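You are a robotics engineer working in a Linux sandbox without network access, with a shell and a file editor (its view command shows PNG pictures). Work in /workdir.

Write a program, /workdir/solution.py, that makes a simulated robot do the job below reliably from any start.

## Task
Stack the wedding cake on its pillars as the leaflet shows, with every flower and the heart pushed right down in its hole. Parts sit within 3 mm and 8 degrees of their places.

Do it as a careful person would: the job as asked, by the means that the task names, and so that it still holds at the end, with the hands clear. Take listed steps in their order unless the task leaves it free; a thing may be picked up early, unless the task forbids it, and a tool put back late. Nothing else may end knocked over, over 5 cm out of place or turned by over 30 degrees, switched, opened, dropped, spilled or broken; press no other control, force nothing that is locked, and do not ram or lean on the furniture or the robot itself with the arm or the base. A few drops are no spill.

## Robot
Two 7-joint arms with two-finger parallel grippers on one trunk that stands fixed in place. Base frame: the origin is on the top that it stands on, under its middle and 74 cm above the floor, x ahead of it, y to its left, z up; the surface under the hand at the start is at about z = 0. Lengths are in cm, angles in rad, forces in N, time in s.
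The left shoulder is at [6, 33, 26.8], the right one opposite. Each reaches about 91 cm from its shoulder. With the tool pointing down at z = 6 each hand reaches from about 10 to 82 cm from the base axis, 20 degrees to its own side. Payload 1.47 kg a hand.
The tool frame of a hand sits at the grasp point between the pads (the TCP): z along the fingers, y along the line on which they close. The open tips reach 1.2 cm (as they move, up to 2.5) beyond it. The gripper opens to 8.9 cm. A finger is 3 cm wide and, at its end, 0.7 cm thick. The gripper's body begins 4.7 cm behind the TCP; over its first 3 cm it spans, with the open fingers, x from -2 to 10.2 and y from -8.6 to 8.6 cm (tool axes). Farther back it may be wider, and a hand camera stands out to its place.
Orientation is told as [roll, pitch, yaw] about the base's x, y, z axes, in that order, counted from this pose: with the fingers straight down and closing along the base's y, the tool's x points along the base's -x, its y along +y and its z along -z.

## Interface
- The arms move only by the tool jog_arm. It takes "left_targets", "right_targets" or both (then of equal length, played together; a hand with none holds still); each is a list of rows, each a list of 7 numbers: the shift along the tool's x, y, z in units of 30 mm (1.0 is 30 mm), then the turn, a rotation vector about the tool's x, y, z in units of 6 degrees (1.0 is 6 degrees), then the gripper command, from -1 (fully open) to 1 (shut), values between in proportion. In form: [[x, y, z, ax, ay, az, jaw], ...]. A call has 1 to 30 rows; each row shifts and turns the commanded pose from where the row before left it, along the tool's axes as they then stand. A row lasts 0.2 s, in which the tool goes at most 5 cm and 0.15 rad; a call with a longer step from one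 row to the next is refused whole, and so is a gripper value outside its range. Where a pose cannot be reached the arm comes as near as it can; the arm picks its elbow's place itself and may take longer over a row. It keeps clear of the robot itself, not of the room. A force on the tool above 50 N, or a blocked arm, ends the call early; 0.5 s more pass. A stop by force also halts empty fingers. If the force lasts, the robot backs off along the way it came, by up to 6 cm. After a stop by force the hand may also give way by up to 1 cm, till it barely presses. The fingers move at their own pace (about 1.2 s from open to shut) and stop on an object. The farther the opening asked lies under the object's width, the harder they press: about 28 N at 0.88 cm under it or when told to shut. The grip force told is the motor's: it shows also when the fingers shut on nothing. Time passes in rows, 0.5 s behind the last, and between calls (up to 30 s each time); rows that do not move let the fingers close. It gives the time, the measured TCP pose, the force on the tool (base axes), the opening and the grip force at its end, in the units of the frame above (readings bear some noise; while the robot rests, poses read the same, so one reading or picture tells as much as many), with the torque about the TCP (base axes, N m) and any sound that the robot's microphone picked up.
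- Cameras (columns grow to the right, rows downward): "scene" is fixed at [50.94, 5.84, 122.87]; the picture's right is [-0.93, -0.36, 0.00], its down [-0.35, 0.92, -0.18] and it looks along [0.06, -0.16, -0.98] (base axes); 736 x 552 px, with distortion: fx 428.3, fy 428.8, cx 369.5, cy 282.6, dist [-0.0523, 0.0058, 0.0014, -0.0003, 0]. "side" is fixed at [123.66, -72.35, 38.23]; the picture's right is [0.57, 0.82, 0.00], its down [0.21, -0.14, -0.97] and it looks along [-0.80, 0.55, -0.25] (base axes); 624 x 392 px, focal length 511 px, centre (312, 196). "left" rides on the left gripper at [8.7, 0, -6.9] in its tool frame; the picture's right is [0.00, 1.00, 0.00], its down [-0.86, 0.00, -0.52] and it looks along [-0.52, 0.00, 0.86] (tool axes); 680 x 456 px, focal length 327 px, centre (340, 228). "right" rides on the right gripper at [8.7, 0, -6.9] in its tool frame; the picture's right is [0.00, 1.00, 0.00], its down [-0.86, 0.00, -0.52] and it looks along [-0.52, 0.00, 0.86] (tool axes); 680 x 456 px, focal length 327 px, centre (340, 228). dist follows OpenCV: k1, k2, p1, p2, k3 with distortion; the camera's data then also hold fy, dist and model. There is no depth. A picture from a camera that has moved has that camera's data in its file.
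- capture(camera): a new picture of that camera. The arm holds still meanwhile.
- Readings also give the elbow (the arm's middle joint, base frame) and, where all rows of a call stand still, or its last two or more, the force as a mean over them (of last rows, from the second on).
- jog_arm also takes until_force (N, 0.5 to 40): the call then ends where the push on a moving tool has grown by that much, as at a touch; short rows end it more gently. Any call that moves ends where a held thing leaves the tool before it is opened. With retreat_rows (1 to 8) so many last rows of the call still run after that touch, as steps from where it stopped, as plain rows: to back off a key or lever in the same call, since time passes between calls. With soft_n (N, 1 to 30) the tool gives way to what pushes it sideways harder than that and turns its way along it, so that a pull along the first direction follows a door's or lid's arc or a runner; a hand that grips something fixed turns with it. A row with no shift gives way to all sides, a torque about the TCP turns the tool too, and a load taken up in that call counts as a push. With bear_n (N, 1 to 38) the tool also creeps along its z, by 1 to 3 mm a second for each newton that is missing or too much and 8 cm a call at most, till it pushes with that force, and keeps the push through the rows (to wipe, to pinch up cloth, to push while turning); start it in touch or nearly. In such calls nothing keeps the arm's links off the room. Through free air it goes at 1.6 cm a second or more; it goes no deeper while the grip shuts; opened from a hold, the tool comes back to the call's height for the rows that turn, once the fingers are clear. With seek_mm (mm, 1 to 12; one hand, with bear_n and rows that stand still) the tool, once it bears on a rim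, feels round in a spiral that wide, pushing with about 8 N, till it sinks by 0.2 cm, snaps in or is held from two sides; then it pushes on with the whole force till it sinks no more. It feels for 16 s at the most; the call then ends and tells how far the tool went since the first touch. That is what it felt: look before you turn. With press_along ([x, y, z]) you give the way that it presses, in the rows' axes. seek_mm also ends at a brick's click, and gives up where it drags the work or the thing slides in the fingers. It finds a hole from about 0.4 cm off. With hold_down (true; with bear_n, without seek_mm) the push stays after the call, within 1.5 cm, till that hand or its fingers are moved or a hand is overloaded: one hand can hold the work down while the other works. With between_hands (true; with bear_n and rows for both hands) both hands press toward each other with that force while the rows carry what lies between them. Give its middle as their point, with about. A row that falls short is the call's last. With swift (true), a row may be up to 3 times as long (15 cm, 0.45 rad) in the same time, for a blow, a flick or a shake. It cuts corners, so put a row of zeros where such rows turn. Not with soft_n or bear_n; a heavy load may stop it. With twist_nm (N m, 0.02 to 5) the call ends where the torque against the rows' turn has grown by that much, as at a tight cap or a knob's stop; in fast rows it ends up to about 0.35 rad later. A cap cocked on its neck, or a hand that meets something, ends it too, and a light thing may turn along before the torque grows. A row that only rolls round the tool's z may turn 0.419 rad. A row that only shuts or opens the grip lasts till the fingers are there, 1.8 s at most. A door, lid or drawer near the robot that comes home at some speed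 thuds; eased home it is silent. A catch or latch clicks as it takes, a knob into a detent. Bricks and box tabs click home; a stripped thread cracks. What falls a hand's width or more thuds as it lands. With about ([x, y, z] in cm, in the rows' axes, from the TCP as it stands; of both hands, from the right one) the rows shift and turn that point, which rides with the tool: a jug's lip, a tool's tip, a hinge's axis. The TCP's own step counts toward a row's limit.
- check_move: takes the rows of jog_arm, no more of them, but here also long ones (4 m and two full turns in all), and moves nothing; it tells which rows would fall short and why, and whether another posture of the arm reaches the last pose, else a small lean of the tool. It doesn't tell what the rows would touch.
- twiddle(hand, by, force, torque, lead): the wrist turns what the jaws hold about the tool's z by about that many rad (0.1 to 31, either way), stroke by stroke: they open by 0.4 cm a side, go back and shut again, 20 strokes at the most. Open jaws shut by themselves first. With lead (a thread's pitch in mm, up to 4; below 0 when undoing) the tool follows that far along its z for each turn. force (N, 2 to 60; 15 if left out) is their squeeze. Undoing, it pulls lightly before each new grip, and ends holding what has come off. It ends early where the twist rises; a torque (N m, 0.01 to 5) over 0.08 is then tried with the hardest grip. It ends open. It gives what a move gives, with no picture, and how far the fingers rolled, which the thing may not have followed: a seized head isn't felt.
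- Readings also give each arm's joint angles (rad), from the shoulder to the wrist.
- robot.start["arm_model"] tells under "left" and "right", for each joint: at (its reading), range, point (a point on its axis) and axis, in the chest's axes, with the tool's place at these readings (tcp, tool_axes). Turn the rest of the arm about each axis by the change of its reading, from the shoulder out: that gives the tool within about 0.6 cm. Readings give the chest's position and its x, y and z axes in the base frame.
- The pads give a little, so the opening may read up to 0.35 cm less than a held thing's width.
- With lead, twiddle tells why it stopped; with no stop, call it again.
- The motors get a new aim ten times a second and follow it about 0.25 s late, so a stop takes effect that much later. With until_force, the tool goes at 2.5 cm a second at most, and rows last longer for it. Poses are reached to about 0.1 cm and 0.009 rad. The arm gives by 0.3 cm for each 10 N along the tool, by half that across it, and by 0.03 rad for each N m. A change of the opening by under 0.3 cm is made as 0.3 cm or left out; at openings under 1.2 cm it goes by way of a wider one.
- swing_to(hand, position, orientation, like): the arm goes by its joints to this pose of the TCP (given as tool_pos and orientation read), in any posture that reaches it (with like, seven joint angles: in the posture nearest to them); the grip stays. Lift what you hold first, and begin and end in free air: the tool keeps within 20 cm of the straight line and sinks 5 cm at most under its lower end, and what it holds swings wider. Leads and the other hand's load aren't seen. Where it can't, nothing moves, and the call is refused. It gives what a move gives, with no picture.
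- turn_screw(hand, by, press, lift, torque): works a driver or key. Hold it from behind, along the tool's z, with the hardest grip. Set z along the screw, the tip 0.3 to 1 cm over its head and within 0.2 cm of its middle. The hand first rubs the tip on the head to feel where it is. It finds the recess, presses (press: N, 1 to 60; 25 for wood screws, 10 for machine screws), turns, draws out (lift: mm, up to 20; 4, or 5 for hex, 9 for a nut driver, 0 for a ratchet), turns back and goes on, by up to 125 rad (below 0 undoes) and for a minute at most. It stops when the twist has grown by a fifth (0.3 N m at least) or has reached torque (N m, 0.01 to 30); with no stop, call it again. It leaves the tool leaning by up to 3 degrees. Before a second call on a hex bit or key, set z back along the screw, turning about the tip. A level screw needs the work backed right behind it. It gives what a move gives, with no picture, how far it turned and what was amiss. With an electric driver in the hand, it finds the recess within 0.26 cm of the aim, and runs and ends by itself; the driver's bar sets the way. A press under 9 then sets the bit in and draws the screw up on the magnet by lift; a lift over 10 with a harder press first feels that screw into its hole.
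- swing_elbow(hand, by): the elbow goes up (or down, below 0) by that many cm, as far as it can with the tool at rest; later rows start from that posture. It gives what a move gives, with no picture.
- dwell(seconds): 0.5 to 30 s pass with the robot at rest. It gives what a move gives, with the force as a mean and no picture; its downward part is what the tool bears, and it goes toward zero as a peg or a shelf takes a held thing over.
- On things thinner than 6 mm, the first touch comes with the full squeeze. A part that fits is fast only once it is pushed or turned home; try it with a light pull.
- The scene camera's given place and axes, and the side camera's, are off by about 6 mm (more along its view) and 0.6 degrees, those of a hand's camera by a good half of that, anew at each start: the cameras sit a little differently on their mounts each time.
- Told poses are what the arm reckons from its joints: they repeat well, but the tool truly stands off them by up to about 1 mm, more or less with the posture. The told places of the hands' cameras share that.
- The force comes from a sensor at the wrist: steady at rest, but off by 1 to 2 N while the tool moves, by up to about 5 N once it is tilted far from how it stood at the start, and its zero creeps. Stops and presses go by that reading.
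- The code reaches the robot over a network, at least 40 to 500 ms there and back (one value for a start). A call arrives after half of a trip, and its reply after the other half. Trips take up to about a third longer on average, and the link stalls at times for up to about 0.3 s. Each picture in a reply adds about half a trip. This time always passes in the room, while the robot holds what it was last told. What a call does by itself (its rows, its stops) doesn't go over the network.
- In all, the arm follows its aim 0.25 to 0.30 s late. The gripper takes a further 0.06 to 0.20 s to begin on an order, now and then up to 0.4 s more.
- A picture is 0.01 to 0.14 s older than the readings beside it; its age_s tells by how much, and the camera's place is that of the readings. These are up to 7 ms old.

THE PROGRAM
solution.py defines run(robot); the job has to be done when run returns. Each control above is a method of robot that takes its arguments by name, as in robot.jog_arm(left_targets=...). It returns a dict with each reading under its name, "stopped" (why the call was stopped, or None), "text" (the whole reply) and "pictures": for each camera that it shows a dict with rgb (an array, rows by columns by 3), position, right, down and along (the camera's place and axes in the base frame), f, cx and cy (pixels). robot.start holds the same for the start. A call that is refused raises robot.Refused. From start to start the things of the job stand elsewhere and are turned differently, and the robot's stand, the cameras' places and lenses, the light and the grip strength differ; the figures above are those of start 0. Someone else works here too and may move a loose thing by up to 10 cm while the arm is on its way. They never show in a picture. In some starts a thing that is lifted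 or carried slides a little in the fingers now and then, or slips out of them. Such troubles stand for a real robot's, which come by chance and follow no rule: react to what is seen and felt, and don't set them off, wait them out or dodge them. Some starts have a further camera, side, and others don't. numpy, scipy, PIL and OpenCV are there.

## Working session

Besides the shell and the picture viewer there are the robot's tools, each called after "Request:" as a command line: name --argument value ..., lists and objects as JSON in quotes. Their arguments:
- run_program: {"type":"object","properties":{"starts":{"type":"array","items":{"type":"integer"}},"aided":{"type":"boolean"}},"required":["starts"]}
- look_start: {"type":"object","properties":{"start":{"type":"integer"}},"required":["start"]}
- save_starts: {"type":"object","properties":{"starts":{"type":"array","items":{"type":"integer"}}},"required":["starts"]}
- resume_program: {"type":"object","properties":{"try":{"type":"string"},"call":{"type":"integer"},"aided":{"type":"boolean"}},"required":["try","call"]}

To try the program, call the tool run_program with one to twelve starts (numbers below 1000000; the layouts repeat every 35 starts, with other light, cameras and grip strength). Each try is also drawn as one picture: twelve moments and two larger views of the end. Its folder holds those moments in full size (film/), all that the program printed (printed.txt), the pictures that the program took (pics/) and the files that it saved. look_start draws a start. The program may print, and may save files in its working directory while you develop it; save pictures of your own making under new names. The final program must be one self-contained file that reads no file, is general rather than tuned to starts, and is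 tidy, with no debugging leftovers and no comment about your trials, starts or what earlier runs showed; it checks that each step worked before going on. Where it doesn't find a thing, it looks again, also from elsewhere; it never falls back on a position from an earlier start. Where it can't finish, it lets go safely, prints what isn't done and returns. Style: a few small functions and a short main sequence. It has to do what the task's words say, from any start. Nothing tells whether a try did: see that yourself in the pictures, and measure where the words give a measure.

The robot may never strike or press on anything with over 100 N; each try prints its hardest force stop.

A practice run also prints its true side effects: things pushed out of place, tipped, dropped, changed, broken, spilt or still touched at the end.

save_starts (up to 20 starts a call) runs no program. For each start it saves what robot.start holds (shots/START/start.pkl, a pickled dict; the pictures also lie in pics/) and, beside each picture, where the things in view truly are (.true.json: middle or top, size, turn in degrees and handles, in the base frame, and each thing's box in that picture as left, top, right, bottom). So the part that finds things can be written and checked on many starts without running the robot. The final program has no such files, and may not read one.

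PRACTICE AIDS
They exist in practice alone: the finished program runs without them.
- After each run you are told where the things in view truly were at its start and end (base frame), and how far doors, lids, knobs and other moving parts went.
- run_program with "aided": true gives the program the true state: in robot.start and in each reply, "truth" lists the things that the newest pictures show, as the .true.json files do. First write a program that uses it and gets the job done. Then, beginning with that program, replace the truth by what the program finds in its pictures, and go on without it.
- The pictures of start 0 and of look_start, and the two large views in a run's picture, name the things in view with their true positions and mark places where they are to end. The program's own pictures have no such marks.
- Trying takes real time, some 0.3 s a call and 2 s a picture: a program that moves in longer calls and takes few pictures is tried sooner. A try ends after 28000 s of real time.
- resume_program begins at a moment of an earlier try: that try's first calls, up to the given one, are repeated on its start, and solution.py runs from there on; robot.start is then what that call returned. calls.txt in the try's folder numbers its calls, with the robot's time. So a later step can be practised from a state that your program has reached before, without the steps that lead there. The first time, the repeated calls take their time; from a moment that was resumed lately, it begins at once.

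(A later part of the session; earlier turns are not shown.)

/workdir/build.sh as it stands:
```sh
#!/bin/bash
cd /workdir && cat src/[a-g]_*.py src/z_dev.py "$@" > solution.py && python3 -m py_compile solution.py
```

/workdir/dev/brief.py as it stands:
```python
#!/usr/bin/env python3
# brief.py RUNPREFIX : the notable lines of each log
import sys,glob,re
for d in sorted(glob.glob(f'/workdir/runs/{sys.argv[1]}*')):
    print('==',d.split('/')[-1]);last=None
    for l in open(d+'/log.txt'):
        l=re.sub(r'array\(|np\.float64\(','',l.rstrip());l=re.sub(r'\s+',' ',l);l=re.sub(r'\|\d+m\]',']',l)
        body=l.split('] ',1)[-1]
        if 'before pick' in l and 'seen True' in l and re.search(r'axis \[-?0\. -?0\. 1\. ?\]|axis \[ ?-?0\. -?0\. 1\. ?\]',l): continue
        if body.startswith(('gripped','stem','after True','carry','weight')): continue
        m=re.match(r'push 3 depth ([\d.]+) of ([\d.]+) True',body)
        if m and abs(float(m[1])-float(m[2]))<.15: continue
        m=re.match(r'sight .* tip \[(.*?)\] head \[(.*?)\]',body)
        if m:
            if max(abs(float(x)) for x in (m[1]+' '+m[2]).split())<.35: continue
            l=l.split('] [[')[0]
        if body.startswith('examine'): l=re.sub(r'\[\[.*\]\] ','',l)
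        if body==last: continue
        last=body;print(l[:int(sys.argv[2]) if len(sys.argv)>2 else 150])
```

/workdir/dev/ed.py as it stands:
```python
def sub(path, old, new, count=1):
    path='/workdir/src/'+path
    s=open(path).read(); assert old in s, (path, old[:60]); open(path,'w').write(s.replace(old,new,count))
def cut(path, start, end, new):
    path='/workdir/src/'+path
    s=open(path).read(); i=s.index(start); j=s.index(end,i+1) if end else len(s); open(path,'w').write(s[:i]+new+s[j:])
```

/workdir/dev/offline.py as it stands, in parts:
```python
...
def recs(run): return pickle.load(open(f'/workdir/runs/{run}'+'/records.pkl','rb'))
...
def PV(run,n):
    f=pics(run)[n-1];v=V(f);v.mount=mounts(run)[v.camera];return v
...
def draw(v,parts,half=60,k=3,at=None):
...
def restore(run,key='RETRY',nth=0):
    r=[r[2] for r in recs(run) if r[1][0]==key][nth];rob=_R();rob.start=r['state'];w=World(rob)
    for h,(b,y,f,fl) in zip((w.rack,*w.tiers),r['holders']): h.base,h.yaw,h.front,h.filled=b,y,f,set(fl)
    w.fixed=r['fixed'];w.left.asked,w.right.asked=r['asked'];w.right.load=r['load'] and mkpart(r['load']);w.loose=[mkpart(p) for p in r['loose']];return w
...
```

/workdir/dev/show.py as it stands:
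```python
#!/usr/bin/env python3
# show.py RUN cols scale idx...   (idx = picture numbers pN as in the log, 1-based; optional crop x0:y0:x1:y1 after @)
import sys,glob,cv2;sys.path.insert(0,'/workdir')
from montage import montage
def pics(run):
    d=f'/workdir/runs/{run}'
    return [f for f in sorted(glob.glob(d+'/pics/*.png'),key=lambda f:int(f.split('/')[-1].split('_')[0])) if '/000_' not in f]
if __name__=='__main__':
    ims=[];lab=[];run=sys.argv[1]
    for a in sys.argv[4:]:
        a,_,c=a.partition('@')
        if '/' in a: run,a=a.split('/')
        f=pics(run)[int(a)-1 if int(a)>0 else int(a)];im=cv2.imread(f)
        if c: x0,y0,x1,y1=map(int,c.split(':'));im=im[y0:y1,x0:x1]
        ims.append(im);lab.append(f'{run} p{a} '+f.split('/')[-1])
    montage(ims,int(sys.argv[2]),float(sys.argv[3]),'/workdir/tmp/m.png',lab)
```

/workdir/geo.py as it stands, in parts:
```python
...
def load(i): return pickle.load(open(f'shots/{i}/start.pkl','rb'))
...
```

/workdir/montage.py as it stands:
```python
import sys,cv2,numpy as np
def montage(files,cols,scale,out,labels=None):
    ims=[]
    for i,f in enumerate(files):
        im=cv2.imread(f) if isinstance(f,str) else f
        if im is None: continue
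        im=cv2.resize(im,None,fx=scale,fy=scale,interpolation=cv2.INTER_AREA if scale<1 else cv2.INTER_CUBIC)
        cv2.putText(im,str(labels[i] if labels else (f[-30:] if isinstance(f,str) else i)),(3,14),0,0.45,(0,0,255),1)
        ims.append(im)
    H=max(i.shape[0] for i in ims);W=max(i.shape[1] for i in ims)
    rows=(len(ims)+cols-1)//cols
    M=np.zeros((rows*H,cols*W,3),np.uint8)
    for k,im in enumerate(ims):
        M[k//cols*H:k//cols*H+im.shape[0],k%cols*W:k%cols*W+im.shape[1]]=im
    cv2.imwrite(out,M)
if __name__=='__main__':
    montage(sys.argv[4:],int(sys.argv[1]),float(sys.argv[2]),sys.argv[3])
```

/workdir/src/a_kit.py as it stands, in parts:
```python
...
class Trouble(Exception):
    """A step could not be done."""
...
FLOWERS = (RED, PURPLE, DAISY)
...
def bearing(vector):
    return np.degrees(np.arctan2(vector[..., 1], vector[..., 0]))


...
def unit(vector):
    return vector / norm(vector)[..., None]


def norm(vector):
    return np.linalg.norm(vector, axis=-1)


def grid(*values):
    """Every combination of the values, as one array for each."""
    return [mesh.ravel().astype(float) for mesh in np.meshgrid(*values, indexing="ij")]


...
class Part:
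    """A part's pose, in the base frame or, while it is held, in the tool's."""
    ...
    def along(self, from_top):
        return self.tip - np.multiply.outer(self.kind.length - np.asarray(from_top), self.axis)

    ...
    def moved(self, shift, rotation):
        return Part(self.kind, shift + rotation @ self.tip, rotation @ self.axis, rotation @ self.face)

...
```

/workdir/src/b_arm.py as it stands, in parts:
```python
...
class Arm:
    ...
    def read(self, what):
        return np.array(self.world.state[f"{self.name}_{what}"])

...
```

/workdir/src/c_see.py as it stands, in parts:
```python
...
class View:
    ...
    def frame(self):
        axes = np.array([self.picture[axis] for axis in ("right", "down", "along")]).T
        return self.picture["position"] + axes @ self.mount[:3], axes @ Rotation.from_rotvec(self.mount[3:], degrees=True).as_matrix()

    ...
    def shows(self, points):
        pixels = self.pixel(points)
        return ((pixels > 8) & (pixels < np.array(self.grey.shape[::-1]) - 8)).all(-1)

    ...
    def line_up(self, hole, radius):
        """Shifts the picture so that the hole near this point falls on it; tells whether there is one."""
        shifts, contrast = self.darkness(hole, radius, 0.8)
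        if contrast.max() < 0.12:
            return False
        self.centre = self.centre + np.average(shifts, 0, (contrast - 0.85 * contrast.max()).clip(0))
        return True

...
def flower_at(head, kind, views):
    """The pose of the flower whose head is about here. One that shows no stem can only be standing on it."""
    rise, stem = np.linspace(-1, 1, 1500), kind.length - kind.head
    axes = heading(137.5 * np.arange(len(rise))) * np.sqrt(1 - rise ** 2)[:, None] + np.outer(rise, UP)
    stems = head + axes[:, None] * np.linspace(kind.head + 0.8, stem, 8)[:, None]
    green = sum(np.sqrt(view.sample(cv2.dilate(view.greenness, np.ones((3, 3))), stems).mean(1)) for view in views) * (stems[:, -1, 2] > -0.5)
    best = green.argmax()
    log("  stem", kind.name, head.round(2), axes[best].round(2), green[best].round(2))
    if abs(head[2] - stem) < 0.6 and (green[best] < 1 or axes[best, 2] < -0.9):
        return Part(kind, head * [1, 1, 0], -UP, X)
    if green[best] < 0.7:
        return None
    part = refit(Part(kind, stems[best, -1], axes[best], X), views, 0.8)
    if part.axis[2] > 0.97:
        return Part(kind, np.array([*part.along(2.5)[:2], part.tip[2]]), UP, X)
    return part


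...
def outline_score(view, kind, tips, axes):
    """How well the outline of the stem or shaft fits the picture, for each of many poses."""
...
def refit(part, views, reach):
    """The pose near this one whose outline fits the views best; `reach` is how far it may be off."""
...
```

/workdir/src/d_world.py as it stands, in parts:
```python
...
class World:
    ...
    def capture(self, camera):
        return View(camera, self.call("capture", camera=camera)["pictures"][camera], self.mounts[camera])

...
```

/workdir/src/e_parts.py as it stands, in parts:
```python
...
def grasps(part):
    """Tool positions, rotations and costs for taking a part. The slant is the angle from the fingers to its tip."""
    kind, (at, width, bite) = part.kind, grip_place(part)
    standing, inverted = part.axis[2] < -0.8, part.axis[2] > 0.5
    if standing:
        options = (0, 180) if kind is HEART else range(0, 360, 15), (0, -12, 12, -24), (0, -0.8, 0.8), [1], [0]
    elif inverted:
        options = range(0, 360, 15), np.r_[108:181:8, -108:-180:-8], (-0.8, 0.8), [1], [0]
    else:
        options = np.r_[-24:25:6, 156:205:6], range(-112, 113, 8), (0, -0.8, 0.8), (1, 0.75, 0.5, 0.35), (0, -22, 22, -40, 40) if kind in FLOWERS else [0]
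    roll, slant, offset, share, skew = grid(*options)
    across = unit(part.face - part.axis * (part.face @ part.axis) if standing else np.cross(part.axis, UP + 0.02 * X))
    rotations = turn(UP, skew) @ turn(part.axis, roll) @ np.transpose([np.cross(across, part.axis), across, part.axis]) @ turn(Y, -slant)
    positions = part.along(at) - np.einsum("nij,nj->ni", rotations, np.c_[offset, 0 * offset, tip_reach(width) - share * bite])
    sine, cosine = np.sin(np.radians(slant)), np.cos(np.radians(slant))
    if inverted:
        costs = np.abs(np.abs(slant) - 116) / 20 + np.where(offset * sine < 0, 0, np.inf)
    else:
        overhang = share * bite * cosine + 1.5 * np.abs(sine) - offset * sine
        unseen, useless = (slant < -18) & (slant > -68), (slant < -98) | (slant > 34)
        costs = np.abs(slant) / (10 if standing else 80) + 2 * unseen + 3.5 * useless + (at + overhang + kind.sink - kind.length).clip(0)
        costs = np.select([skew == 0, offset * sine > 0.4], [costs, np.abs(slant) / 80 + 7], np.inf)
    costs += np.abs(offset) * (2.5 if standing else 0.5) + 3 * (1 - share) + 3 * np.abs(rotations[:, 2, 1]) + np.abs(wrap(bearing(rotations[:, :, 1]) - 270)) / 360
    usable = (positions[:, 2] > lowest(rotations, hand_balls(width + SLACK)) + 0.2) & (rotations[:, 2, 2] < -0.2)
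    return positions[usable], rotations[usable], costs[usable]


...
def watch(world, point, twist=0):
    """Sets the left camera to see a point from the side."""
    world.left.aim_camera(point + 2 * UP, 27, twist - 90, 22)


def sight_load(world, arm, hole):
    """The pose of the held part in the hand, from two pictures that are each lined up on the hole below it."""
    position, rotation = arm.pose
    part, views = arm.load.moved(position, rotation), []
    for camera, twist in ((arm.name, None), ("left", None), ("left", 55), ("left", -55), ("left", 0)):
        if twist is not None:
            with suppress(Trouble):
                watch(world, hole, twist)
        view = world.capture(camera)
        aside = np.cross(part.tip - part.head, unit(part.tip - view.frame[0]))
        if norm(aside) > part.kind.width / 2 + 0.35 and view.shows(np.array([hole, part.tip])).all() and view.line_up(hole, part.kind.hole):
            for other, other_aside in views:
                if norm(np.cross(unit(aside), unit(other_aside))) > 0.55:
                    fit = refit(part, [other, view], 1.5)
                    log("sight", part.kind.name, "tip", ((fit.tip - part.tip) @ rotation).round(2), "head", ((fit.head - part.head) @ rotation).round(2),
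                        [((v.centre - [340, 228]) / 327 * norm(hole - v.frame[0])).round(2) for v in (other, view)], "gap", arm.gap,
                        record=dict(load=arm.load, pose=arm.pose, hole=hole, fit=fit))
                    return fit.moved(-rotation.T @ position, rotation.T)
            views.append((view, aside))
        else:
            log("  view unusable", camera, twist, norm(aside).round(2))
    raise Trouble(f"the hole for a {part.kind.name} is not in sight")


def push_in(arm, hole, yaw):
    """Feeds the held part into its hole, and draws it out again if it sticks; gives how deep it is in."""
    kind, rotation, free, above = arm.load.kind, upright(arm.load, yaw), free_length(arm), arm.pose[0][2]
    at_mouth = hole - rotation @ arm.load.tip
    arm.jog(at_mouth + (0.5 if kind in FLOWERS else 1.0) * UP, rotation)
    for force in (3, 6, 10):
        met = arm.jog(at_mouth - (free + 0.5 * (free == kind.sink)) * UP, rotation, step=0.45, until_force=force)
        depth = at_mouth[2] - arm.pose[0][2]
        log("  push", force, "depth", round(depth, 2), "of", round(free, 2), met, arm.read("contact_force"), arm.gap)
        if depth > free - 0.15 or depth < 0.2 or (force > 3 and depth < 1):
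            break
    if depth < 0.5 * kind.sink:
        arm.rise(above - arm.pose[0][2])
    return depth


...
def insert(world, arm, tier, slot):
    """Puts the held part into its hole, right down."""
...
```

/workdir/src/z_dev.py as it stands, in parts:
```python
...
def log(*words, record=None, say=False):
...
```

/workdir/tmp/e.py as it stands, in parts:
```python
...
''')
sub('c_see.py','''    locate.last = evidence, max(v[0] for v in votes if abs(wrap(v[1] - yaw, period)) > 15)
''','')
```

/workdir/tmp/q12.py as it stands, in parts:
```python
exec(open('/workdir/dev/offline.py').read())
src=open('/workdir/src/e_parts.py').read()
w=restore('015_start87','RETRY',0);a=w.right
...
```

Request:
run_program --starts '[715436,294007,851768,412241,913034,792919,966172,849617]'

```text
start 715436: the program ran to its end; ended at 777 s after 404 calls; force stops 0; side effects: none; picture: runs/023_start715436/film.png
truly, at the start (base frame, cm): bottom cake tier middle [44.5, -8.7, 4.4], turned 127.0 degrees; large sugar rose middle [69.4, -36.6, 3.6], turned 135.0 degrees; large sugar rose middle [65.2, -32.4, 3.6], turned 135.0 degrees; large sugar rose middle [61.0, -28.1, 3.6], turned 135.0 degrees; long cake pillar middle [65.5, -40.6, 7.4], turned 135.0 degrees; long cake pillar middle [61.2, -36.3, 7.4], turned 135.0 degrees; long cake pillar middle [57.0, -32.1, 7.4], turned 135.0 degrees; middle cake tier middle [21.4, 9.2, 7.0], turned 133.0 degrees; small sugar rose middle [73.4, -32.7, 3.4], turned 135.0 degrees; small sugar rose middle [69.2, -28.4, 3.4], turned 135.0 degrees; small sugar rose middle [64.9, -24.2, 3.4], turned 135.0 degrees; short cake pillar middle [60.7, -19.9, 6.6], turned 135.0 degrees; short cake pillar middle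 [56.7, -23.9, 6.6], turned 135.0 degrees; short cake pillar middle [52.7, -27.9, 6.6], turned 135.0 degrees; top cake tier middle [24.4, 29.3, 6.7], turned 133.0 degrees; yellow sugar daisy middle [77.4, -28.7, 3.2], turned 135.0 degrees
truly, at the end (base frame, cm): bottom cake tier middle [44.5, -8.7, 4.4], turned 127.0 degrees; large sugar rose middle [50.5, -4.2, 8.7], turned 135.0 degrees; large sugar rose middle [37.6, -5.9, 8.7], turned 137.0 degrees; large sugar rose middle [45.4, -16.1, 8.7], turned 135.0 degrees; long cake pillar middle [43.8, -2.8, 7.7], turned 138.0 degrees; long cake pillar middle [50.1, -11.1, 7.8], turned 135.0 degrees; long cake pillar middle [39.8, -12.4, 7.7], turned 136.0 degrees; middle cake tier middle [44.5, -8.8, 17.3], turned 127.0 degrees; small sugar rose middle [48.6, -5.7, 21.0], turned 135.0 degrees; small sugar rose middle [39.7, -6.8, 21.0], turned 142.0 degrees; small sugar rose middle [45.1, -13.9, 21.0], turned 135.0 degrees; short cake pillar middle [43.9, -4.5, 20.4], turned 136.0 degrees; short cake pillar middle [48.5, -10.4, 20.4], turned 114.0 degrees; short cake pillar middle [41.1, -11.4, 20.4], turned 137.0 degrees; top cake tier middle [44.5, -8.8, 28.8], turned 127.0 degrees; yellow sugar daisy middle [46.9, -6.9, 32.0], turned 135.0 degrees
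[402|p101|777s|51m] end

start 294007: the program ran to its end; ended at 584 s after 378 calls; force stops 0; side effects: none; picture: runs/023_start294007/film.png
truly, at the start (base frame, cm): bottom cake tier middle [43.6, -8.2, 4.4], turned 136.0 degrees; large sugar rose middle [69.4, -36.6, 3.6], turned 135.0 degrees; large sugar rose middle [65.2, -32.4, 3.6], turned 135.0 degrees; large sugar rose middle [61.0, -28.1, 3.6], turned 135.0 degrees; long cake pillar middle [65.5, -40.6, 7.4], turned 135.0 degrees; long cake pillar middle [61.2, -36.3, 7.4], turned 135.0 degrees; long cake pillar middle [57.0, -32.1, 7.4], turned 135.0 degrees; middle cake tier middle [22.5, 5.9, 7.0], turned 132.0 degrees; small sugar rose middle [73.4, -32.7, 3.4], turned 135.0 degrees; small sugar rose middle [69.2, -28.4, 3.4], turned 135.0 degrees; small sugar rose middle [64.9, -24.2, 3.4], turned 135.0 degrees; short cake pillar middle [60.7, -19.9, 6.6], turned 135.0 degrees; short cake pillar middle [56.7, -23.9, 6.6], turned 135.0 degrees; short cake pillar middle [52.7, -27.9, 6.6], turned 135.0 degrees; top cake tier middle [26.0, 25.9, 6.7], turned 132.0 degrees; yellow sugar daisy middle [77.4, -28.7, 3.2], turned 135.0 degrees
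truly, at the end (base frame, cm): bottom cake tier middle [43.6, -8.2, 4.4], turned 136.0 degrees; large sugar rose middle [48.8, -2.9, 8.7], turned 136.0 degrees; large sugar rose middle [36.4, -6.4, 8.7], turned 136.0 degrees; large sugar rose middle [45.7, -15.4, 8.7], turned 135.0 degrees; long cake pillar middle [42.0, -2.5, 7.7], turned 135.0 degrees; long cake pillar middle [49.5, -9.7, 7.7], turned 134.0 degrees; long cake pillar middle [39.5, -12.6, 7.7], turned 135.0 degrees; middle cake tier middle [43.6, -8.2, 17.3], turned 136.0 degrees; small sugar rose middle [47.3, -4.5, 21.0], turned 135.0 degrees; small sugar rose middle [38.6, -7.0, 21.0], turned 136.0 degrees; small sugar rose middle [45.1, -13.2, 21.0], turned 136.0 degrees; short cake pillar middle [42.4, -4.1, 20.4], turned 150.0 degrees; short cake pillar middle [47.8, -9.2, 20.4], turned 150.0 degrees; short cake pillar middle [40.7, -11.4, 20.4], turned 105.0 degrees; top cake tier middle [43.5, -8.3, 28.8], turned 137.0 degrees; yellow sugar daisy middle [45.7, -6.0, 32.0], turned 137.0 degrees
[376|p90|584s|41m] end

start 851768: the program ran to its end; ended at 609 s after 392 calls; force stops 0; side effects: none; picture: runs/023_start851768/film.png
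truly, at the start (base frame, cm): bottom cake tier middle [42.4, -9.6, 4.4], turned 139.0 degrees; large sugar rose middle [69.4, -36.6, 3.6], turned 135.0 degrees; large sugar rose middle [65.2, -32.4, 3.6], turned 135.0 degrees; large sugar rose middle [61.0, -28.1, 3.6], turned 135.0 degrees; long cake pillar middle [65.5, -40.6, 7.4], turned 135.0 degrees; long cake pillar middle [61.2, -36.3, 7.4], turned 135.0 degrees; long cake pillar middle [57.0, -32.1, 7.4], turned 135.0 degrees; middle cake tier middle [22.1, 7.2, 7.0], turned 133.0 degrees; small sugar rose middle [73.4, -32.7, 3.4], turned 135.0 degrees; small sugar rose middle [69.2, -28.4, 3.4], turned 135.0 degrees; small sugar rose middle [64.9, -24.2, 3.4], turned 135.0 degrees; short cake pillar middle [60.7, -19.9, 6.6], turned 135.0 degrees; short cake pillar middle [56.7, -23.9, 6.6], turned 135.0 degrees; short cake pillar middle [52.7, -27.9, 6.6], turned 135.0 degrees; top cake tier middle [25.4, 27.2, 6.7], turned 133.0 degrees; yellow sugar daisy middle [77.4, -28.7, 3.2], turned 135.0 degrees
truly, at the end (base frame, cm): bottom cake tier middle [42.4, -9.6, 4.4], turned 139.0 degrees; large sugar rose middle [47.3, -4.0, 8.7], turned 136.0 degrees; large sugar rose middle [35.0, -8.2, 8.7], turned 135.0 degrees; large sugar rose middle [44.8, -16.7, 8.7], turned 140.0 degrees; long cake pillar middle [40.5, -4.0, 7.7], turned 125.0 degrees; long cake pillar middle [48.3, -10.8, 7.7], turned 135.0 degrees; long cake pillar middle [38.4, -14.1, 7.7], turned 137.0 degrees; middle cake tier middle [42.4, -9.6, 17.3], turned 139.0 degrees; small sugar rose middle [45.8, -5.7, 21.0], turned 141.0 degrees; small sugar rose middle [37.3, -8.6, 21.0], turned 136.0 degrees; small sugar rose middle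 [44.0, -14.5, 21.0], turned 137.0 degrees; short cake pillar middle [41.0, -5.5, 20.4], turned 151.0 degrees; short cake pillar middle [46.6, -10.5, 20.4], turned 150.0 degrees; short cake pillar middle [39.5, -12.8, 20.4], turned 143.0 degrees; top cake tier middle [42.4, -9.6, 28.8], turned 139.0 degrees; yellow sugar daisy middle [44.5, -7.2, 32.0], turned 137.0 degrees
[312|p74|501s|36m] CREEP [46. -7. 65.]
[315|p74|506s|36m] CREEP [ 42. -13.  50.]
[387|p92|609s|43m] end

start 412241: the program ran to its end; ended at 691 s after 452 calls; force stops 0; side effects: none; picture: runs/023_start412241/film.png
truly, at the start (base frame, cm): bottom cake tier middle [44.7, -7.3, 4.4], turned 137.0 degrees; large sugar rose middle [69.4, -36.6, 3.6], turned 135.0 degrees; large sugar rose middle [65.2, -32.4, 3.6], turned 135.0 degrees; large sugar rose middle [61.0, -28.1, 3.6], turned 135.0 degrees; long cake pillar middle [65.5, -40.6, 7.4], turned 135.0 degrees; long cake pillar middle [61.2, -36.3, 7.4], turned 135.0 degrees; long cake pillar middle [57.0, -32.1, 7.4], turned 135.0 degrees; middle cake tier middle [22.9, 5.6, 7.0], turned 139.0 degrees; small sugar rose middle [72.6, -7.8, 2.2], turned 3.0 degrees; small sugar rose middle [69.2, -28.4, 3.4], turned 135.0 degrees; small sugar rose middle [64.9, -24.2, 3.4], turned 135.0 degrees; short cake pillar middle [60.7, -19.9, 6.6], turned 135.0 degrees; short cake pillar middle [56.7, -23.9, 6.6], turned 135.0 degrees; short cake pillar middle [52.7, -27.9, 6.6], turned 135.0 degrees; top cake tier middle [24.0, 25.9, 6.7], turned 139.0 degrees; yellow sugar daisy middle [77.4, -28.7, 3.2], turned 135.0 degrees
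truly, at the end (base frame, cm): bottom cake tier middle [44.7, -7.3, 4.4], turned 137.0 degrees; large sugar rose middle [49.9, -1.8, 8.7], turned 135.0 degrees; large sugar rose middle [37.4, -5.6, 8.7], turned 138.0 degrees; large sugar rose middle [46.9, -14.5, 8.7], turned 136.0 degrees; long cake pillar middle [43.0, -1.5, 7.7], turned 135.0 degrees; long cake pillar middle [50.6, -8.6, 7.8], turned 135.0 degrees; long cake pillar middle [40.6, -11.6, 7.7], turned 135.0 degrees; middle cake tier middle [44.7, -7.2, 17.3], turned 137.0 degrees; small sugar rose middle [46.2, -12.2, 21.0], turned 74.0 degrees; small sugar rose middle [48.2, -3.4, 21.0], turned 136.0 degrees; small sugar rose middle [39.6, -6.0, 21.0], turned 139.0 degrees; short cake pillar middle [43.4, -3.1, 20.4], turned 151.0 degrees; short cake pillar middle [48.8, -8.2, 20.4], turned 151.0 degrees; short cake pillar middle [41.7, -10.3, 20.4], turned 151.0 degrees; top cake tier middle [44.6, -7.2, 28.8], turned 137.0 degrees; yellow sugar daisy middle [46.7, -4.9, 32.0], turned 135.0 degrees
[177|p46|268s|19m] RETRY Trouble('the hand met something above a small rose')
[216|p56|334s|23m] CREEP [ 48. -32.   8.]
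[449|p104|691s|50m] end

start 913034: the program ran to its end; ended at 822 s after 513 calls; force stops 0; side effects: none; picture: runs/023_start913034/film.png
truly, at the start (base frame, cm): bottom cake tier middle [47.1, -6.0, 4.4], turned 139.0 degrees; large sugar rose middle [69.4, -36.6, 3.6], turned 135.0 degrees; large sugar rose middle [65.2, -32.4, 3.6], turned 135.0 degrees; large sugar rose middle [61.0, -28.1, 3.6], turned 135.0 degrees; long cake pillar middle [65.5, -40.6, 7.4], turned 135.0 degrees; long cake pillar middle [61.2, -36.3, 7.4], turned 135.0 degrees; long cake pillar middle [57.0, -32.1, 7.4], turned 135.0 degrees; middle cake tier middle [23.0, 6.5, 7.0], turned 135.0 degrees; small sugar rose middle [73.4, -32.7, 3.4], turned 135.0 degrees; small sugar rose middle [69.2, -28.4, 3.4], turned 135.0 degrees; small sugar rose middle [64.9, -24.2, 3.4], turned 135.0 degrees; short cake pillar middle [60.7, -19.9, 6.6], turned 135.0 degrees; short cake pillar middle [56.7, -23.9, 6.6], turned 135.0 degrees; short cake pillar middle [52.7, -27.9, 6.6], turned 135.0 degrees; top cake tier middle [25.5, 26.6, 6.7], turned 135.0 degrees; yellow sugar daisy middle [77.4, -28.7, 3.2], turned 135.0 degrees
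truly, at the end (base frame, cm): bottom cake tier middle [47.1, -6.0, 4.4], turned 139.0 degrees; large sugar rose middle [51.9, -0.3, 8.7], turned 142.0 degrees; large sugar rose middle [39.7, -4.7, 8.7], turned 135.0 degrees; large sugar rose middle [49.5, -13.1, 8.7], turned 135.0 degrees; long cake pillar middle [45.1, -0.4, 7.8], turned 129.0 degrees; long cake pillar middle [53.0, -7.2, 7.8], turned 133.0 degrees; long cake pillar middle [43.1, -10.6, 7.7], turned 134.0 degrees; middle cake tier middle [47.1, -6.0, 17.3], turned 139.0 degrees; small sugar rose middle [50.5, -2.1, 21.0], turned 136.0 degrees; small sugar rose middle [41.9, -5.0, 21.0], turned 136.0 degrees; small sugar rose middle [48.7, -10.9, 21.0], turned 135.0 degrees; short cake pillar middle [45.7, -1.9, 20.4], turned 151.0 degrees; short cake pillar middle [51.3, -6.8, 20.4], turned 150.0 degrees; short cake pillar middle [44.2, -9.2, 20.4], turned 150.0 degrees; top cake tier middle [47.1, -5.9, 28.8], turned 139.0 degrees; yellow sugar daisy middle [77.4, -28.7, 3.2], turned 135.0 degrees
[306|p74|523s|37m] CREEP [55. -4. 50.]
[318|p79|538s|38m] RETRY Trouble('the hole for a daisy is not in sight')
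[359|p90|604s|42m] RETRY Trouble('the hole for a daisy is not in sight')
[400|p101|669s|46m] RETRY Trouble('the hole for a daisy is not in sight')
[441|p112|733s|50m] RETRY Trouble('the hole for a daisy is not in sight')
[482|p123|799s|54m] RETRY Trouble('the hole for a daisy is not in sight')
Stopped: the hole for a daisy is not in sight.
Not done: the top tier lacks daisy, daisy, daisy, heart.
[492|p123|821s|55m] end

start 792919: the program ran to its end; ended at 963 s after 537 calls; force stops 0; side effects: none; picture: runs/023_start792919/film.png
truly, at the start (base frame, cm): bottom cake tier middle [44.7, -9.9, 4.4], turned 137.0 degrees; large sugar rose middle [65.9, -40.2, 3.6], turned 135.0 degrees; large sugar rose middle [61.7, -35.9, 3.6], turned 135.0 degrees; large sugar rose middle [57.4, -31.7, 3.6], turned 135.0 degrees; long cake pillar middle [61.9, -44.1, 7.4], turned 135.0 degrees; long cake pillar middle [57.7, -39.9, 7.4], turned 135.0 degrees; long cake pillar middle [53.5, -35.6, 7.4], turned 135.0 degrees; middle cake tier middle [19.0, 4.0, 7.0], turned 139.0 degrees; small sugar rose middle [69.9, -36.2, 3.4], turned 135.0 degrees; small sugar rose middle [65.6, -32.0, 3.4], turned 135.0 degrees; small sugar rose middle [61.4, -27.7, 3.4], turned 135.0 degrees; short cake pillar middle [57.1, -23.5, 6.6], turned 135.0 degrees; short cake pillar middle [53.2, -27.4, 6.6], turned 135.0 degrees; short cake pillar middle [49.2, -31.4, 6.6], turned 135.0 degrees; top cake tier middle [19.9, 24.3, 6.7], turned 139.0 degrees; yellow sugar daisy middle [73.8, -32.2, 3.2], turned 135.0 degrees
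truly, at the end (base frame, cm): bottom cake tier middle [44.7, -9.9, 4.4], turned 137.0 degrees; large sugar rose middle [49.8, -4.4, 8.7], turned 135.0 degrees; large sugar rose middle [37.4, -8.2, 8.7], turned 136.0 degrees; large sugar rose middle [47.0, -17.0, 8.7], turned 135.0 degrees; long cake pillar middle [42.9, -4.1, 7.7], turned 136.0 degrees; long cake pillar middle [50.6, -11.2, 7.8], turned 135.0 degrees; long cake pillar middle [40.7, -14.3, 7.7], turned 135.0 degrees; middle cake tier middle [44.7, -9.8, 17.3], turned 138.0 degrees; small sugar rose middle [48.2, -6.0, 21.0], turned 136.0 degrees; small sugar rose middle [39.6, -8.7, 21.0], turned 135.0 degrees; small sugar rose middle [46.2, -14.8, 21.0], turned 135.0 degrees; short cake pillar middle [43.3, -5.7, 20.4], turned 151.0 degrees; short cake pillar middle [48.9, -10.8, 20.4], turned 151.0 degrees; short cake pillar middle [41.7, -13.0, 20.4], turned 151.0 degrees; top cake tier middle [44.6, -9.8, 28.8], turned 137.0 degrees; yellow sugar daisy middle [46.7, -7.5, 32.0], turned 137.0 degrees
[316|p79|582s|42m] RETRY Trouble('the hole for a daisy is not in sight')
[318|p79|588s|42m] CREEP [ 63. -13.  37.]
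[353|p90|651s|46m] RETRY Trouble('the hole for a daisy is not in sight')
[389|p101|719s|50m] RETRY Trouble('the hole for a daisy is not in sight')
[424|p112|782s|55m] RETRY Trouble('the hole for a daisy is not in sight')
[525|p134|963s|68m] end

start 966172: the program ran to its end; ended at 761 s after 406 calls; force stops 0; side effects: none; picture: runs/023_start966172/film.png
truly, at the start (base frame, cm): bottom cake tier middle [46.4, -7.7, 4.4], turned 136.0 degrees; large sugar rose middle [69.4, -36.6, 3.6], turned 135.0 degrees; large sugar rose middle [65.2, -32.4, 3.6], turned 135.0 degrees; large sugar rose middle [61.0, -28.1, 3.6], turned 135.0 degrees; long cake pillar middle [65.5, -40.6, 7.4], turned 135.0 degrees; long cake pillar middle [61.2, -36.3, 7.4], turned 135.0 degrees; long cake pillar middle [57.0, -32.1, 7.4], turned 135.0 degrees; middle cake tier middle [22.8, 5.8, 7.0], turned 133.0 degrees; small sugar rose middle [73.4, -32.7, 3.4], turned 135.0 degrees; small sugar rose middle [69.2, -28.4, 3.4], turned 135.0 degrees; small sugar rose middle [74.1, -9.2, 2.2], turned -59.0 degrees; short cake pillar middle [60.7, -19.9, 6.6], turned 135.0 degrees; short cake pillar middle [56.7, -23.9, 6.6], turned 135.0 degrees; short cake pillar middle [52.7, -27.9, 6.6], turned 135.0 degrees; top cake tier middle [25.9, 25.9, 6.7], turned 133.0 degrees; yellow sugar daisy middle [77.4, -28.7, 3.2], turned 135.0 degrees
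truly, at the end (base frame, cm): bottom cake tier middle [46.4, -7.7, 4.4], turned 136.0 degrees; large sugar rose middle [51.6, -2.4, 8.7], turned 135.0 degrees; large sugar rose middle [39.1, -5.8, 8.7], turned 138.0 degrees; large sugar rose middle [48.4, -15.0, 8.7], turned 136.0 degrees; long cake pillar middle [44.8, -2.0, 7.7], turned 136.0 degrees; long cake pillar middle [52.2, -9.3, 7.8], turned 136.0 degrees; long cake pillar middle [42.2, -12.1, 7.7], turned 136.0 degrees; middle cake tier middle [46.4, -7.7, 17.3], turned 135.0 degrees; small sugar rose middle [50.0, -4.0, 21.0], turned 137.0 degrees; small sugar rose middle [41.3, -6.4, 21.0], turned 138.0 degrees; small sugar rose middle [47.8, -12.8, 21.0], turned -148.0 degrees; short cake pillar middle [45.2, -3.6, 20.4], turned 135.0 degrees; short cake pillar middle [50.5, -8.8, 20.4], turned 150.0 degrees; short cake pillar middle [43.3, -10.9, 20.4], turned 150.0 degrees; top cake tier middle [46.3, -7.8, 28.8], turned 136.0 degrees; yellow sugar daisy middle [48.5, -5.6, 32.0], turned 135.0 degrees
[404|p97|761s|53m] end

start 849617: the program ran to its end; ended at 579 s after 382 calls; force stops 0; side effects: none; picture: runs/023_start849617/film.png
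truly, at the start (base frame, cm): bottom cake tier middle [44.4, -8.4, 4.4], turned 131.0 degrees; large sugar rose middle [61.8, -44.8, 2.4], turned 7.0 degrees; large sugar rose middle [65.2, -32.4, 3.6], turned 135.0 degrees; large sugar rose middle [61.0, -28.1, 3.6], turned 135.0 degrees; long cake pillar middle [65.5, -40.6, 7.4], turned 135.0 degrees; long cake pillar middle [61.2, -36.3, 7.4], turned 135.0 degrees; long cake pillar middle [57.0, -32.1, 7.4], turned 135.0 degrees; middle cake tier middle [23.8, 6.3, 7.0], turned 133.0 degrees; small sugar rose middle [73.4, -32.7, 3.4], turned 135.0 degrees; small sugar rose middle [69.2, -28.4, 3.4], turned 135.0 degrees; small sugar rose middle [64.9, -24.2, 3.4], turned 135.0 degrees; short cake pillar middle [60.7, -19.9, 6.6], turned 135.0 degrees; short cake pillar middle [56.7, -23.9, 6.6], turned 135.0 degrees; short cake pillar middle [52.7, -27.9, 6.6], turned 135.0 degrees; top cake tier middle [26.8, 26.4, 6.7], turned 133.0 degrees; yellow sugar daisy middle [77.4, -28.7, 3.2], turned 135.0 degrees
truly, at the end (base frame, cm): bottom cake tier middle [44.3, -8.5, 4.4], turned 130.0 degrees; large sugar rose middle [45.6, -15.8, 8.7], turned -23.0 degrees; large sugar rose middle [50.0, -3.6, 8.7], turned 136.0 degrees; large sugar rose middle [37.2, -5.9, 8.7], turned 135.0 degrees; long cake pillar middle [43.2, -2.6, 7.7], turned 135.0 degrees; long cake pillar middle [50.0, -10.5, 7.8], turned 137.0 degrees; long cake pillar middle [39.7, -12.4, 7.7], turned 134.0 degrees; middle cake tier middle [44.3, -8.4, 17.3], turned 130.0 degrees; small sugar rose middle [48.3, -5.1, 21.0], turned 138.0 degrees; small sugar rose middle [39.4, -6.7, 21.0], turned 137.0 degrees; small sugar rose middle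 [45.2, -13.6, 21.0], turned 136.0 degrees; short cake pillar middle [43.5, -4.2, 20.4], turned 135.0 degrees; short cake pillar middle [48.4, -9.9, 20.4], turned 145.0 degrees; short cake pillar middle [41.0, -11.2, 20.4], turned 134.0 degrees; top cake tier middle [44.3, -8.5, 28.8], turned 130.0 degrees; yellow sugar daisy middle [46.7, -6.5, 32.0], turned 136.0 degrees
[382|p93|579s|43m] end
```

```bash
cd /workdir; sed -n '/p74|5/,/p79|538s/p' runs/023_start913034/log.txt | sed 's/array(//g' | cut -c1-170 | head -30; grep -c "view unusable" runs/023*/log.txt; python3 dev/show.py 023_start913034 3 0.6 75 76 77 78 79
```

```text
[300|p74|508s|36m] before pick daisy seen True cost 1.63 axis [-0.95  0.    0.31] z [-0.02 -0.03 -1.  ]
[302|p74|513s|37m]   gripped 2.42 17.1 [ 0.3 -0.5  2.6]
[305|p74|520s|37m] REFUSED swing_to  (it found no way there; nothing moved) [46.6 -8.8 38.9] [ 1.09 -0.1   0.01  2.29  1.57 -1.01 -1.03]
[306|p74|523s|37m] REFUSED swing_to  (it found no way there; nothing moved) [46.6 -8.8 38.9] [ 1.09 -0.1   0.01  2.29  1.57 -1.01 -1.03]
[306|p74|523s|37m] REFUSED swing_to  (it found no way there; nothing moved) [55.4 -4.5 49.8] [ 0.79 -0.2   0.    2.15  1.17 -0.38 -1.12]
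[306|p74|523s|37m] CREEP [55. -4. 50.]
[311|p75|532s|38m]   view unusable right None 1.27
[318|p79|538s|38m] RETRY Trouble('the hole for a daisy is not in sight')
runs/023_start294007/log.txt:0
runs/023_start412241/log.txt:0
runs/023_start715436/log.txt:1
runs/023_start792919/log.txt:4
runs/023_start849617/log.txt:0
runs/023_start851768/log.txt:1
runs/023_start913034/log.txt:5
runs/023_start966172/log.txt:0
```

View /workdir/tmp/m.png

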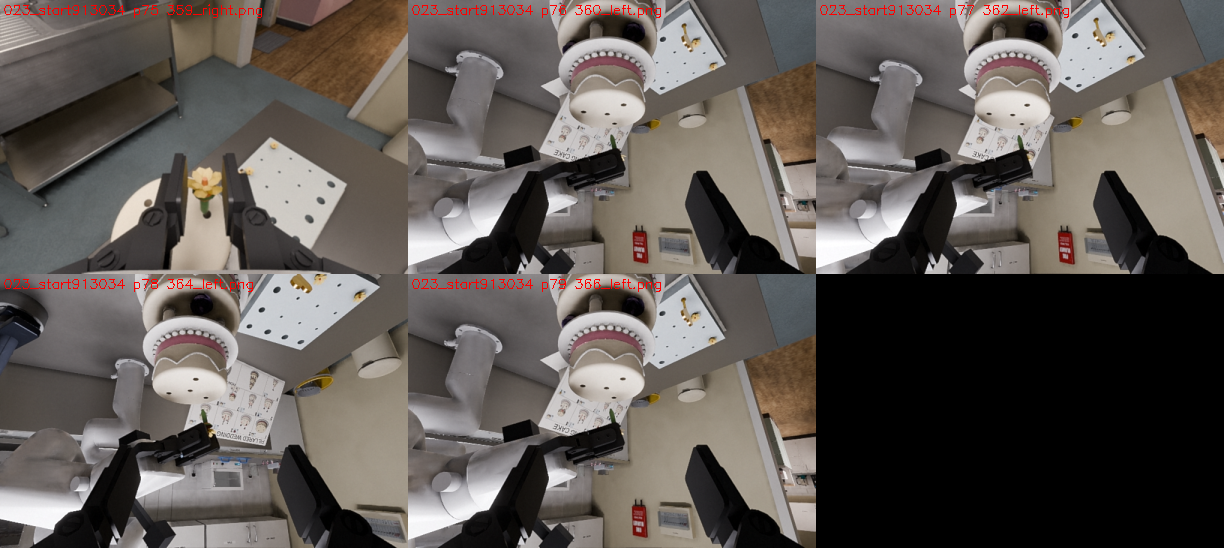

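```bash
cd /workdir && for r in 715436 851768 412241 966172 294007; do python3 dev/brief.py 023_start$r 140 | grep -v "forces\|check\|leaflet\|survey\|placed True\|spotted\|end$\|push . depth [2-7]\|REFUSED"; done 2>&1 | head -70; cat > tmp/z3.py <<'EOF'
exec(open('/workdir/dev/offline.py').read())
for run,ns in (('023_start913034',range(75,80)),('023_start792919',range(75,80))):
    print(run,[(PV(run,n).camera,round(bearing(PV(run,n).frame[1][:,2]))) for n in ns])
EOF
python3 tmp/z3.py
```

```text
== 023_start715436
[293|p73|566s] examine daisy [] None
[304|p78|588s] examine daisy ([ 82.11, -21.09, 0.38]), [0., 0., 1.]))
[308|p79|597s] before pick daisy seen True cost 0.84 axis [ 0.83 0. -0.56] z [ 0.8 0.21 -0.56]
[315|p79|617s] laid down [ 43. -26.7 1.5] [-0.86 0.5 0.11] tilt 28.0 drop 0.28
[325|p82|637s] examine daisy ([ 42.5 , -25.92, 1.3 ]), [-0.79, 0.5 , -0.37]))
[329|p83|645s] before pick daisy seen True cost 1.42 axis [-0.95 -0. 0.31] z [ 0.05 -0.04 -1. ]
[338|p84|666s] view unusable right None 1.18
== 023_start851768
[72|p23|114s] push 10 depth 2.24 of 2.4 True [ 0. -0.5 0.5] 3.36
[177|p44|286s] press 4 proud -0.05
[301|p73|481s] examine daisy ([ 76.56, -18.81, 1.29]), [-0.14, -0.93, -0.33]))
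[305|p74|486s] before pick daisy seen True cost 1.76 axis [-0.95 0. 0.31] z [ 0.08 0.01 -1. ]
[312|p74|501s] CREEP [46. -7. 65.]
[315|p74|506s] CREEP [ 42. -13. 50.]
[320|p75|517s] view unusable right None 1.06
[379|p90|596s] push 10 depth 2.22 of 2.4 True [ 0.5 -0.3 1.2] 0.6
== 023_start412241
[72|p23|104s] push 10 depth 2.21 of 2.4 True [-0.8 -0.3 1. ] 3.36
[79|p24|113s] press 4 proud 0.06
[171|p45|260s] examine small rose ([72.47, -7.54, -0.44]), [0., 0., 1.]))
[175|p46|264s] before pick small rose seen True cost 1.49 axis [ 0.74 0. -0.67] z [-0.19 0.72 -0.67]
[177|p46|268s] RETRY Trouble('the hand met something above a small rose')
[182|p48|276s] stock [0, 4, 8, 9, 10, 12, 13, 14, 15] [] [ 65.1 -28.3] [44.7 -7.3]
[189|p51|288s] examine small rose ([72.85, -7.61, 0.19]), [-0.3 , 0.14, 0.94]))
[193|p52|294s] before pick small rose seen True cost 1.28 axis [-0.9 0. -0.44] z [-0.16 0.76 -0.63]
[199|p52|306s] laid down [ 46. -37.3 1.6] [-0.97 -0. 0.23] tilt -12.0 drop 0.15
[207|p55|318s] examine small rose ([ 46.86, -37.27, 0.69]), [0., 0., 1.]))
[211|p56|325s] before pick small rose seen True cost 0.48 axis [ 0.9 0. -0.44] z [ 0.78 -0.45 -0.44]
[216|p56|334s] CREEP [ 48. -32. 8.]
[221|p56|343s] laid down [ 46.1 -37.3 1.6] [-0.85 0.49 0.18] tilt 16.0 drop 0.15
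[229|p59|358s] examine small rose ([ 45.9 , -37.22, 1.32]), [-0.86, 0.5 , -0.07]))
[232|p60|362s] before pick small rose seen True cost 1.49 axis [-1. -0. 0.03] z [ 0.03 -0.03 -1. ]
[242|p62|381s] push 3 depth 1.65 of 1.64 False [-2. -1.4 -1.2] 2.8
[249|p63|391s] press 4 proud 0.01
[287|p71|446s] press 4 proud -0.01
[396|p94|619s] push 3 depth 1.72 of 2.29 True [0.2 0. 1.2] 2.36
[397|p94|620s] push 6 depth 1.76 of 2.29 True [-0.6 -0.5 0.1] 2.36
[398|p94|621s] push 10 depth 1.88 of 2.29 False [-0.5 -0.5 5.7] 2.36
[404|p95|629s] press 4 proud 0.07
[426|p99|658s] press 4 proud 0.1
== 023_start966172
[164|p45|315s] examine small rose ([74.02, -9.11, 0.52]), [0., 0., 1.]))
[168|p46|322s] before pick small rose seen True cost 1.05 axis [ 0.83 0. -0.56] z [ 0. 0.83 -0.56]
[174|p46|336s] laid down [ 49. -37.7 1.5] [-0.49 0.84 0.24] tilt 20.0 drop 0.15
[183|p49|354s] examine small rose ([ 48.51, -37.42, 1.21]), [-0.6 , 0.8 , -0.06]))
[186|p50|360s] before pick small rose seen True cost 1.58 axis [-1. 0. 0.03] z [-0. -0.03 -1. ]
[198|p52|385s] push 3 depth 1.56 of 1.56 False [-2.9 -1.5 2.9] 2.8
[205|p53|399s] press 4 proud -0.04
[243|p61|462s] press 4 proud -0.06
[328|p80|628s] examine daisy ([ 75.53, -21.06, 3.55]), [-0., -0., -1.]))
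[364|p88|691s] press 4 proud 0.02
== 023_start294007
[292|p73|460s] examine daisy ([ 83.79, -23.58, 1.28]), [-0.81, -0.5 , -0.31]))
[295|p74|464s] before pick daisy seen True cost 1.72 axis [-0.99 0. -0.1 ] z [ 0.35 0.23 -0.91]
[314|p77|495s] press 4 proud 0.02
[336|p81|526s] press 4 proud 0.01
023_start913034 [('right', 1), ('left', -90), ('left', -95), ('left', -115), ('left', -90)]
023_start792919 [('right', 0), ('left', -90), ('left', -95), ('left', -115), ('left', -90)]
```

```bash
cd /workdir && python3 - <<'EOF'
import sys; sys.path.insert(0,'dev')
from ed import sub,cut
cut('e_parts.py','def sight_load(','def push_in(','''def worth(part, views):
    """How well two views fix a part's tip: they should see it from different sides, and past its head."""
    asides = np.array([np.cross(part.tip - part.head, unit(part.tip - view.frame[0])) for view in views])
    return norm(np.cross(*unit(asides))) * (1 if norm(asides).min() > part.kind.width / 2 + 0.35 else 0.3)


def sight_load(world, arm, hole):
    """The pose of the held part in the hand, from two pictures that are each lined up on the hole below it."""
    position, rotation = arm.pose
    part, views, pair = arm.load.moved(position, rotation), [], None
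    for camera, twist in ((arm.name, None), ("left", None), ("left", -55), ("left", 55)):
        if twist:
            with suppress(Trouble):
                watch(world, hole, twist)
        view = world.capture(camera)
        if view.shows(np.array([hole, part.tip])).all() and view.line_up(hole, part.kind.hole):
            views.append(view)
        pair = max(combinations(views, 2), key=lambda two: worth(part, two), default=None)
        log("  view", camera, twist, len(views), pair and worth(part, pair).round(2))
        if pair and worth(part, pair) > 0.38:
            break
    if not pair or worth(part, pair) < 0.2:
        raise Trouble(f"the hole for a {part.kind.name} is not in sight")
    fit = refit(part, list(pair), 1.5)
    log("sight", part.kind.name, "tip", ((fit.tip - part.tip) @ rotation).round(2), "head", ((fit.head - part.head) @ rotation).round(2),
        "gap", arm.gap, record=dict(load=arm.load, pose=arm.pose, hole=hole, fit=fit))
    return fit.moved(-rotation.T @ position, rotation.T)


''')
sub('e_parts.py','(slant > -68), (slant < -98)','(slant > -84), (slant < -98)')
sub('c_see.py','np.array([*part.along(2.5)[:2], part.tip[2]])','np.array([*part.along(2.5)[:2], max(part.tip[2], kind.length)])')
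EOF
./build.sh; cat > tmp/z4.py <<'EOF'
exec(open('/workdir/dev/offline.py').read())
ims=[];lab=[]
def refit2(part, views, reach):
    kind, head, tip = part.kind, part.head, part.tip
    offsets = np.linspace(-1, 1, 25)
    at_head, at_tip = np.array(grid(offsets, offsets))[..., None]
    for scale in (reach, reach / 2, 0.2, 0.1):
        for view,other in [*zip(views,views[1:]+views[:1])] + [(None,None)] * (kind in FLOWERS):
            axis = unit(tip - head)
            if view:
                side = np.cross(axis,unit(np.cross(axis, tip - other.frame[0])))
                heads, tips = head + at_head * scale * side / 2, tip + at_tip * scale * side
            else:
                heads, tips = [end + np.outer(offsets * min(scale, 1), axis) for end in (head, tip)]
            score = sum(outline_score(one, kind, tips, unit(tips - heads)) for one in ([view] if view else views))
            score -= (0.1 if kind in FLOWERS else 0.6) * norm(heads - part.head) + 0.02 * norm(tips - part.tip)
            head, tip = heads[score.argmax()], tips[score.argmax()]
    return Part(kind, tip, unit(tip - head), part.face)
for run in ('023_start913034','023_start792919'):
  for nth in range(4):
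    n=[r[0] for r in recs(run) if r[1][0]=='RETRY'][nth]
    w=restore(run,'RETRY',nth);top=w.tiers[2];arm=w.right;part=arm.load.moved(*arm.pose)
    hole=min((top.hole(s) for s in range(3)),key=lambda h:norm(h-part.tip))
    views=[PV(run,k) for k in range(n-4,n+1)];ok=[v.line_up(hole,.35) for v in views]
    print(run,n,ok,[round(bearing(v.frame[1][:,2])) for v in views],part.axis.round(2))
    for f_ in (refit,refit2):
      print('   ',[(ij,(f.tip-part.tip).round(2).tolist(),round(worth(part,[views[ij[0]],views[ij[1]]]),2)) for ij in((0,1),(1,3)) for f in [f_(part,[views[ij[0]],views[ij[1]]],1.5)]])
    if nth<2:
        f=refit2(part,[views[1],views[3]],1.5)
        for k in (0,1,3): ims.append(draw(views[k],[f],35,3,at=f.tip));lab.append(f'{run[-3:]} {n} v{k}')
montage(ims,6,1.0,'/workdir/tmp/m.png',lab)
EOF
python3 tmp/z4.py
```

```text
023_start913034 79 [True, True, True, True, True] [1, -90, -95, -115, -90] [-0.  0. -1.]
    [((0, 1), [-0.44, 0.12, 0.26], 0.3), ((1, 3), [-0.45, 0.04, 0.23], 0.42)]
    [((0, 1), [-0.44, 0.13, 0.26], 0.3), ((1, 3), [-0.42, 0.03, 0.23], 0.42)]
023_start913034 90 [True, True, True, True, True] [1, -90, -95, -115, -90] [ 0.  0. -1.]
    [((0, 1), [0.08, -0.09, -0.0], 0.3), ((1, 3), [0.11, -0.06, 0.01], 0.42)]
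    [((0, 1), [0.08, -0.09, -0.0], 0.3), ((1, 3), [0.08, -0.13, -0.01], 0.42)]
023_start913034 101 [True, True, True, True, True] [0, -90, -95, -115, -90] [ 0.  0. -1.]
    [((0, 1), [0.03, 0.01, 0.09], 0.3), ((1, 3), [0.04, 0.02, 0.1], 0.42)]
    [((0, 1), [0.03, 0.01, 0.09], 0.3), ((1, 3), [0.03, -0.0, 0.1], 0.42)]
023_start913034 112 [True, True, True, True, True] [1, -90, -95, -115, -90] [-0.  0. -1.]
    [((0, 1), [-0.04, -0.23, -0.01], 0.3), ((1, 3), [0.01, -0.06, 0.06], 0.42)]
    [((0, 1), [-0.04, -0.23, -0.01], 0.3), ((1, 3), [-0.05, -0.2, 0.0], 0.42)]
023_start792919 79 [True, True, True, True, True] [0, -90, -95, -115, -90] [ 0. -0. -1.]
    [((0, 1), [-0.03, -0.06, 0.16], 0.3), ((1, 3), [0.01, -0.11, 0.14], 0.43)]
    [((0, 1), [-0.03, -0.06, 0.15], 0.3), ((1, 3), [-0.02, -0.19, 0.11], 0.43)]
023_start792919 90 [True, True, True, True, True] [1, -90, -95, -115, -90] [-0.  0. -1.]
    [((0, 1), [0.0, 0.06, 0.13], 0.3), ((1, 3), [0.02, -0.01, 0.14], 0.42)]
    [((0, 1), [0.01, 0.06, 0.12], 0.3), ((1, 3), [0.01, -0.1, 0.1], 0.42)]
023_start792919 101 [True, True, True, True, True] [1, -90, -95, -115, -90] [-0.  0. -1.]
    [((0, 1), [-0.11, 0.01, 0.16], 0.3), ((1, 3), [-0.11, -0.01, 0.17], 0.42)]
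    [((0, 1), [-0.11, 0.01, 0.16], 0.3), ((1, 3), [-0.11, -0.08, 0.15], 0.42)]
023_start792919 112 [True, True, True, True, True] [1, -90, -95, -115, -90] [-0.  0. -1.]
    [((0, 1), [-0.05, 0.22, 0.18], 0.3), ((1, 3), [-0.05, -0.1, 0.09], 0.42)]
    [((0, 1), [-0.05, 0.23, 0.18], 0.3), ((1, 3), [-0.09, -0.21, 0.05], 0.42)]
```

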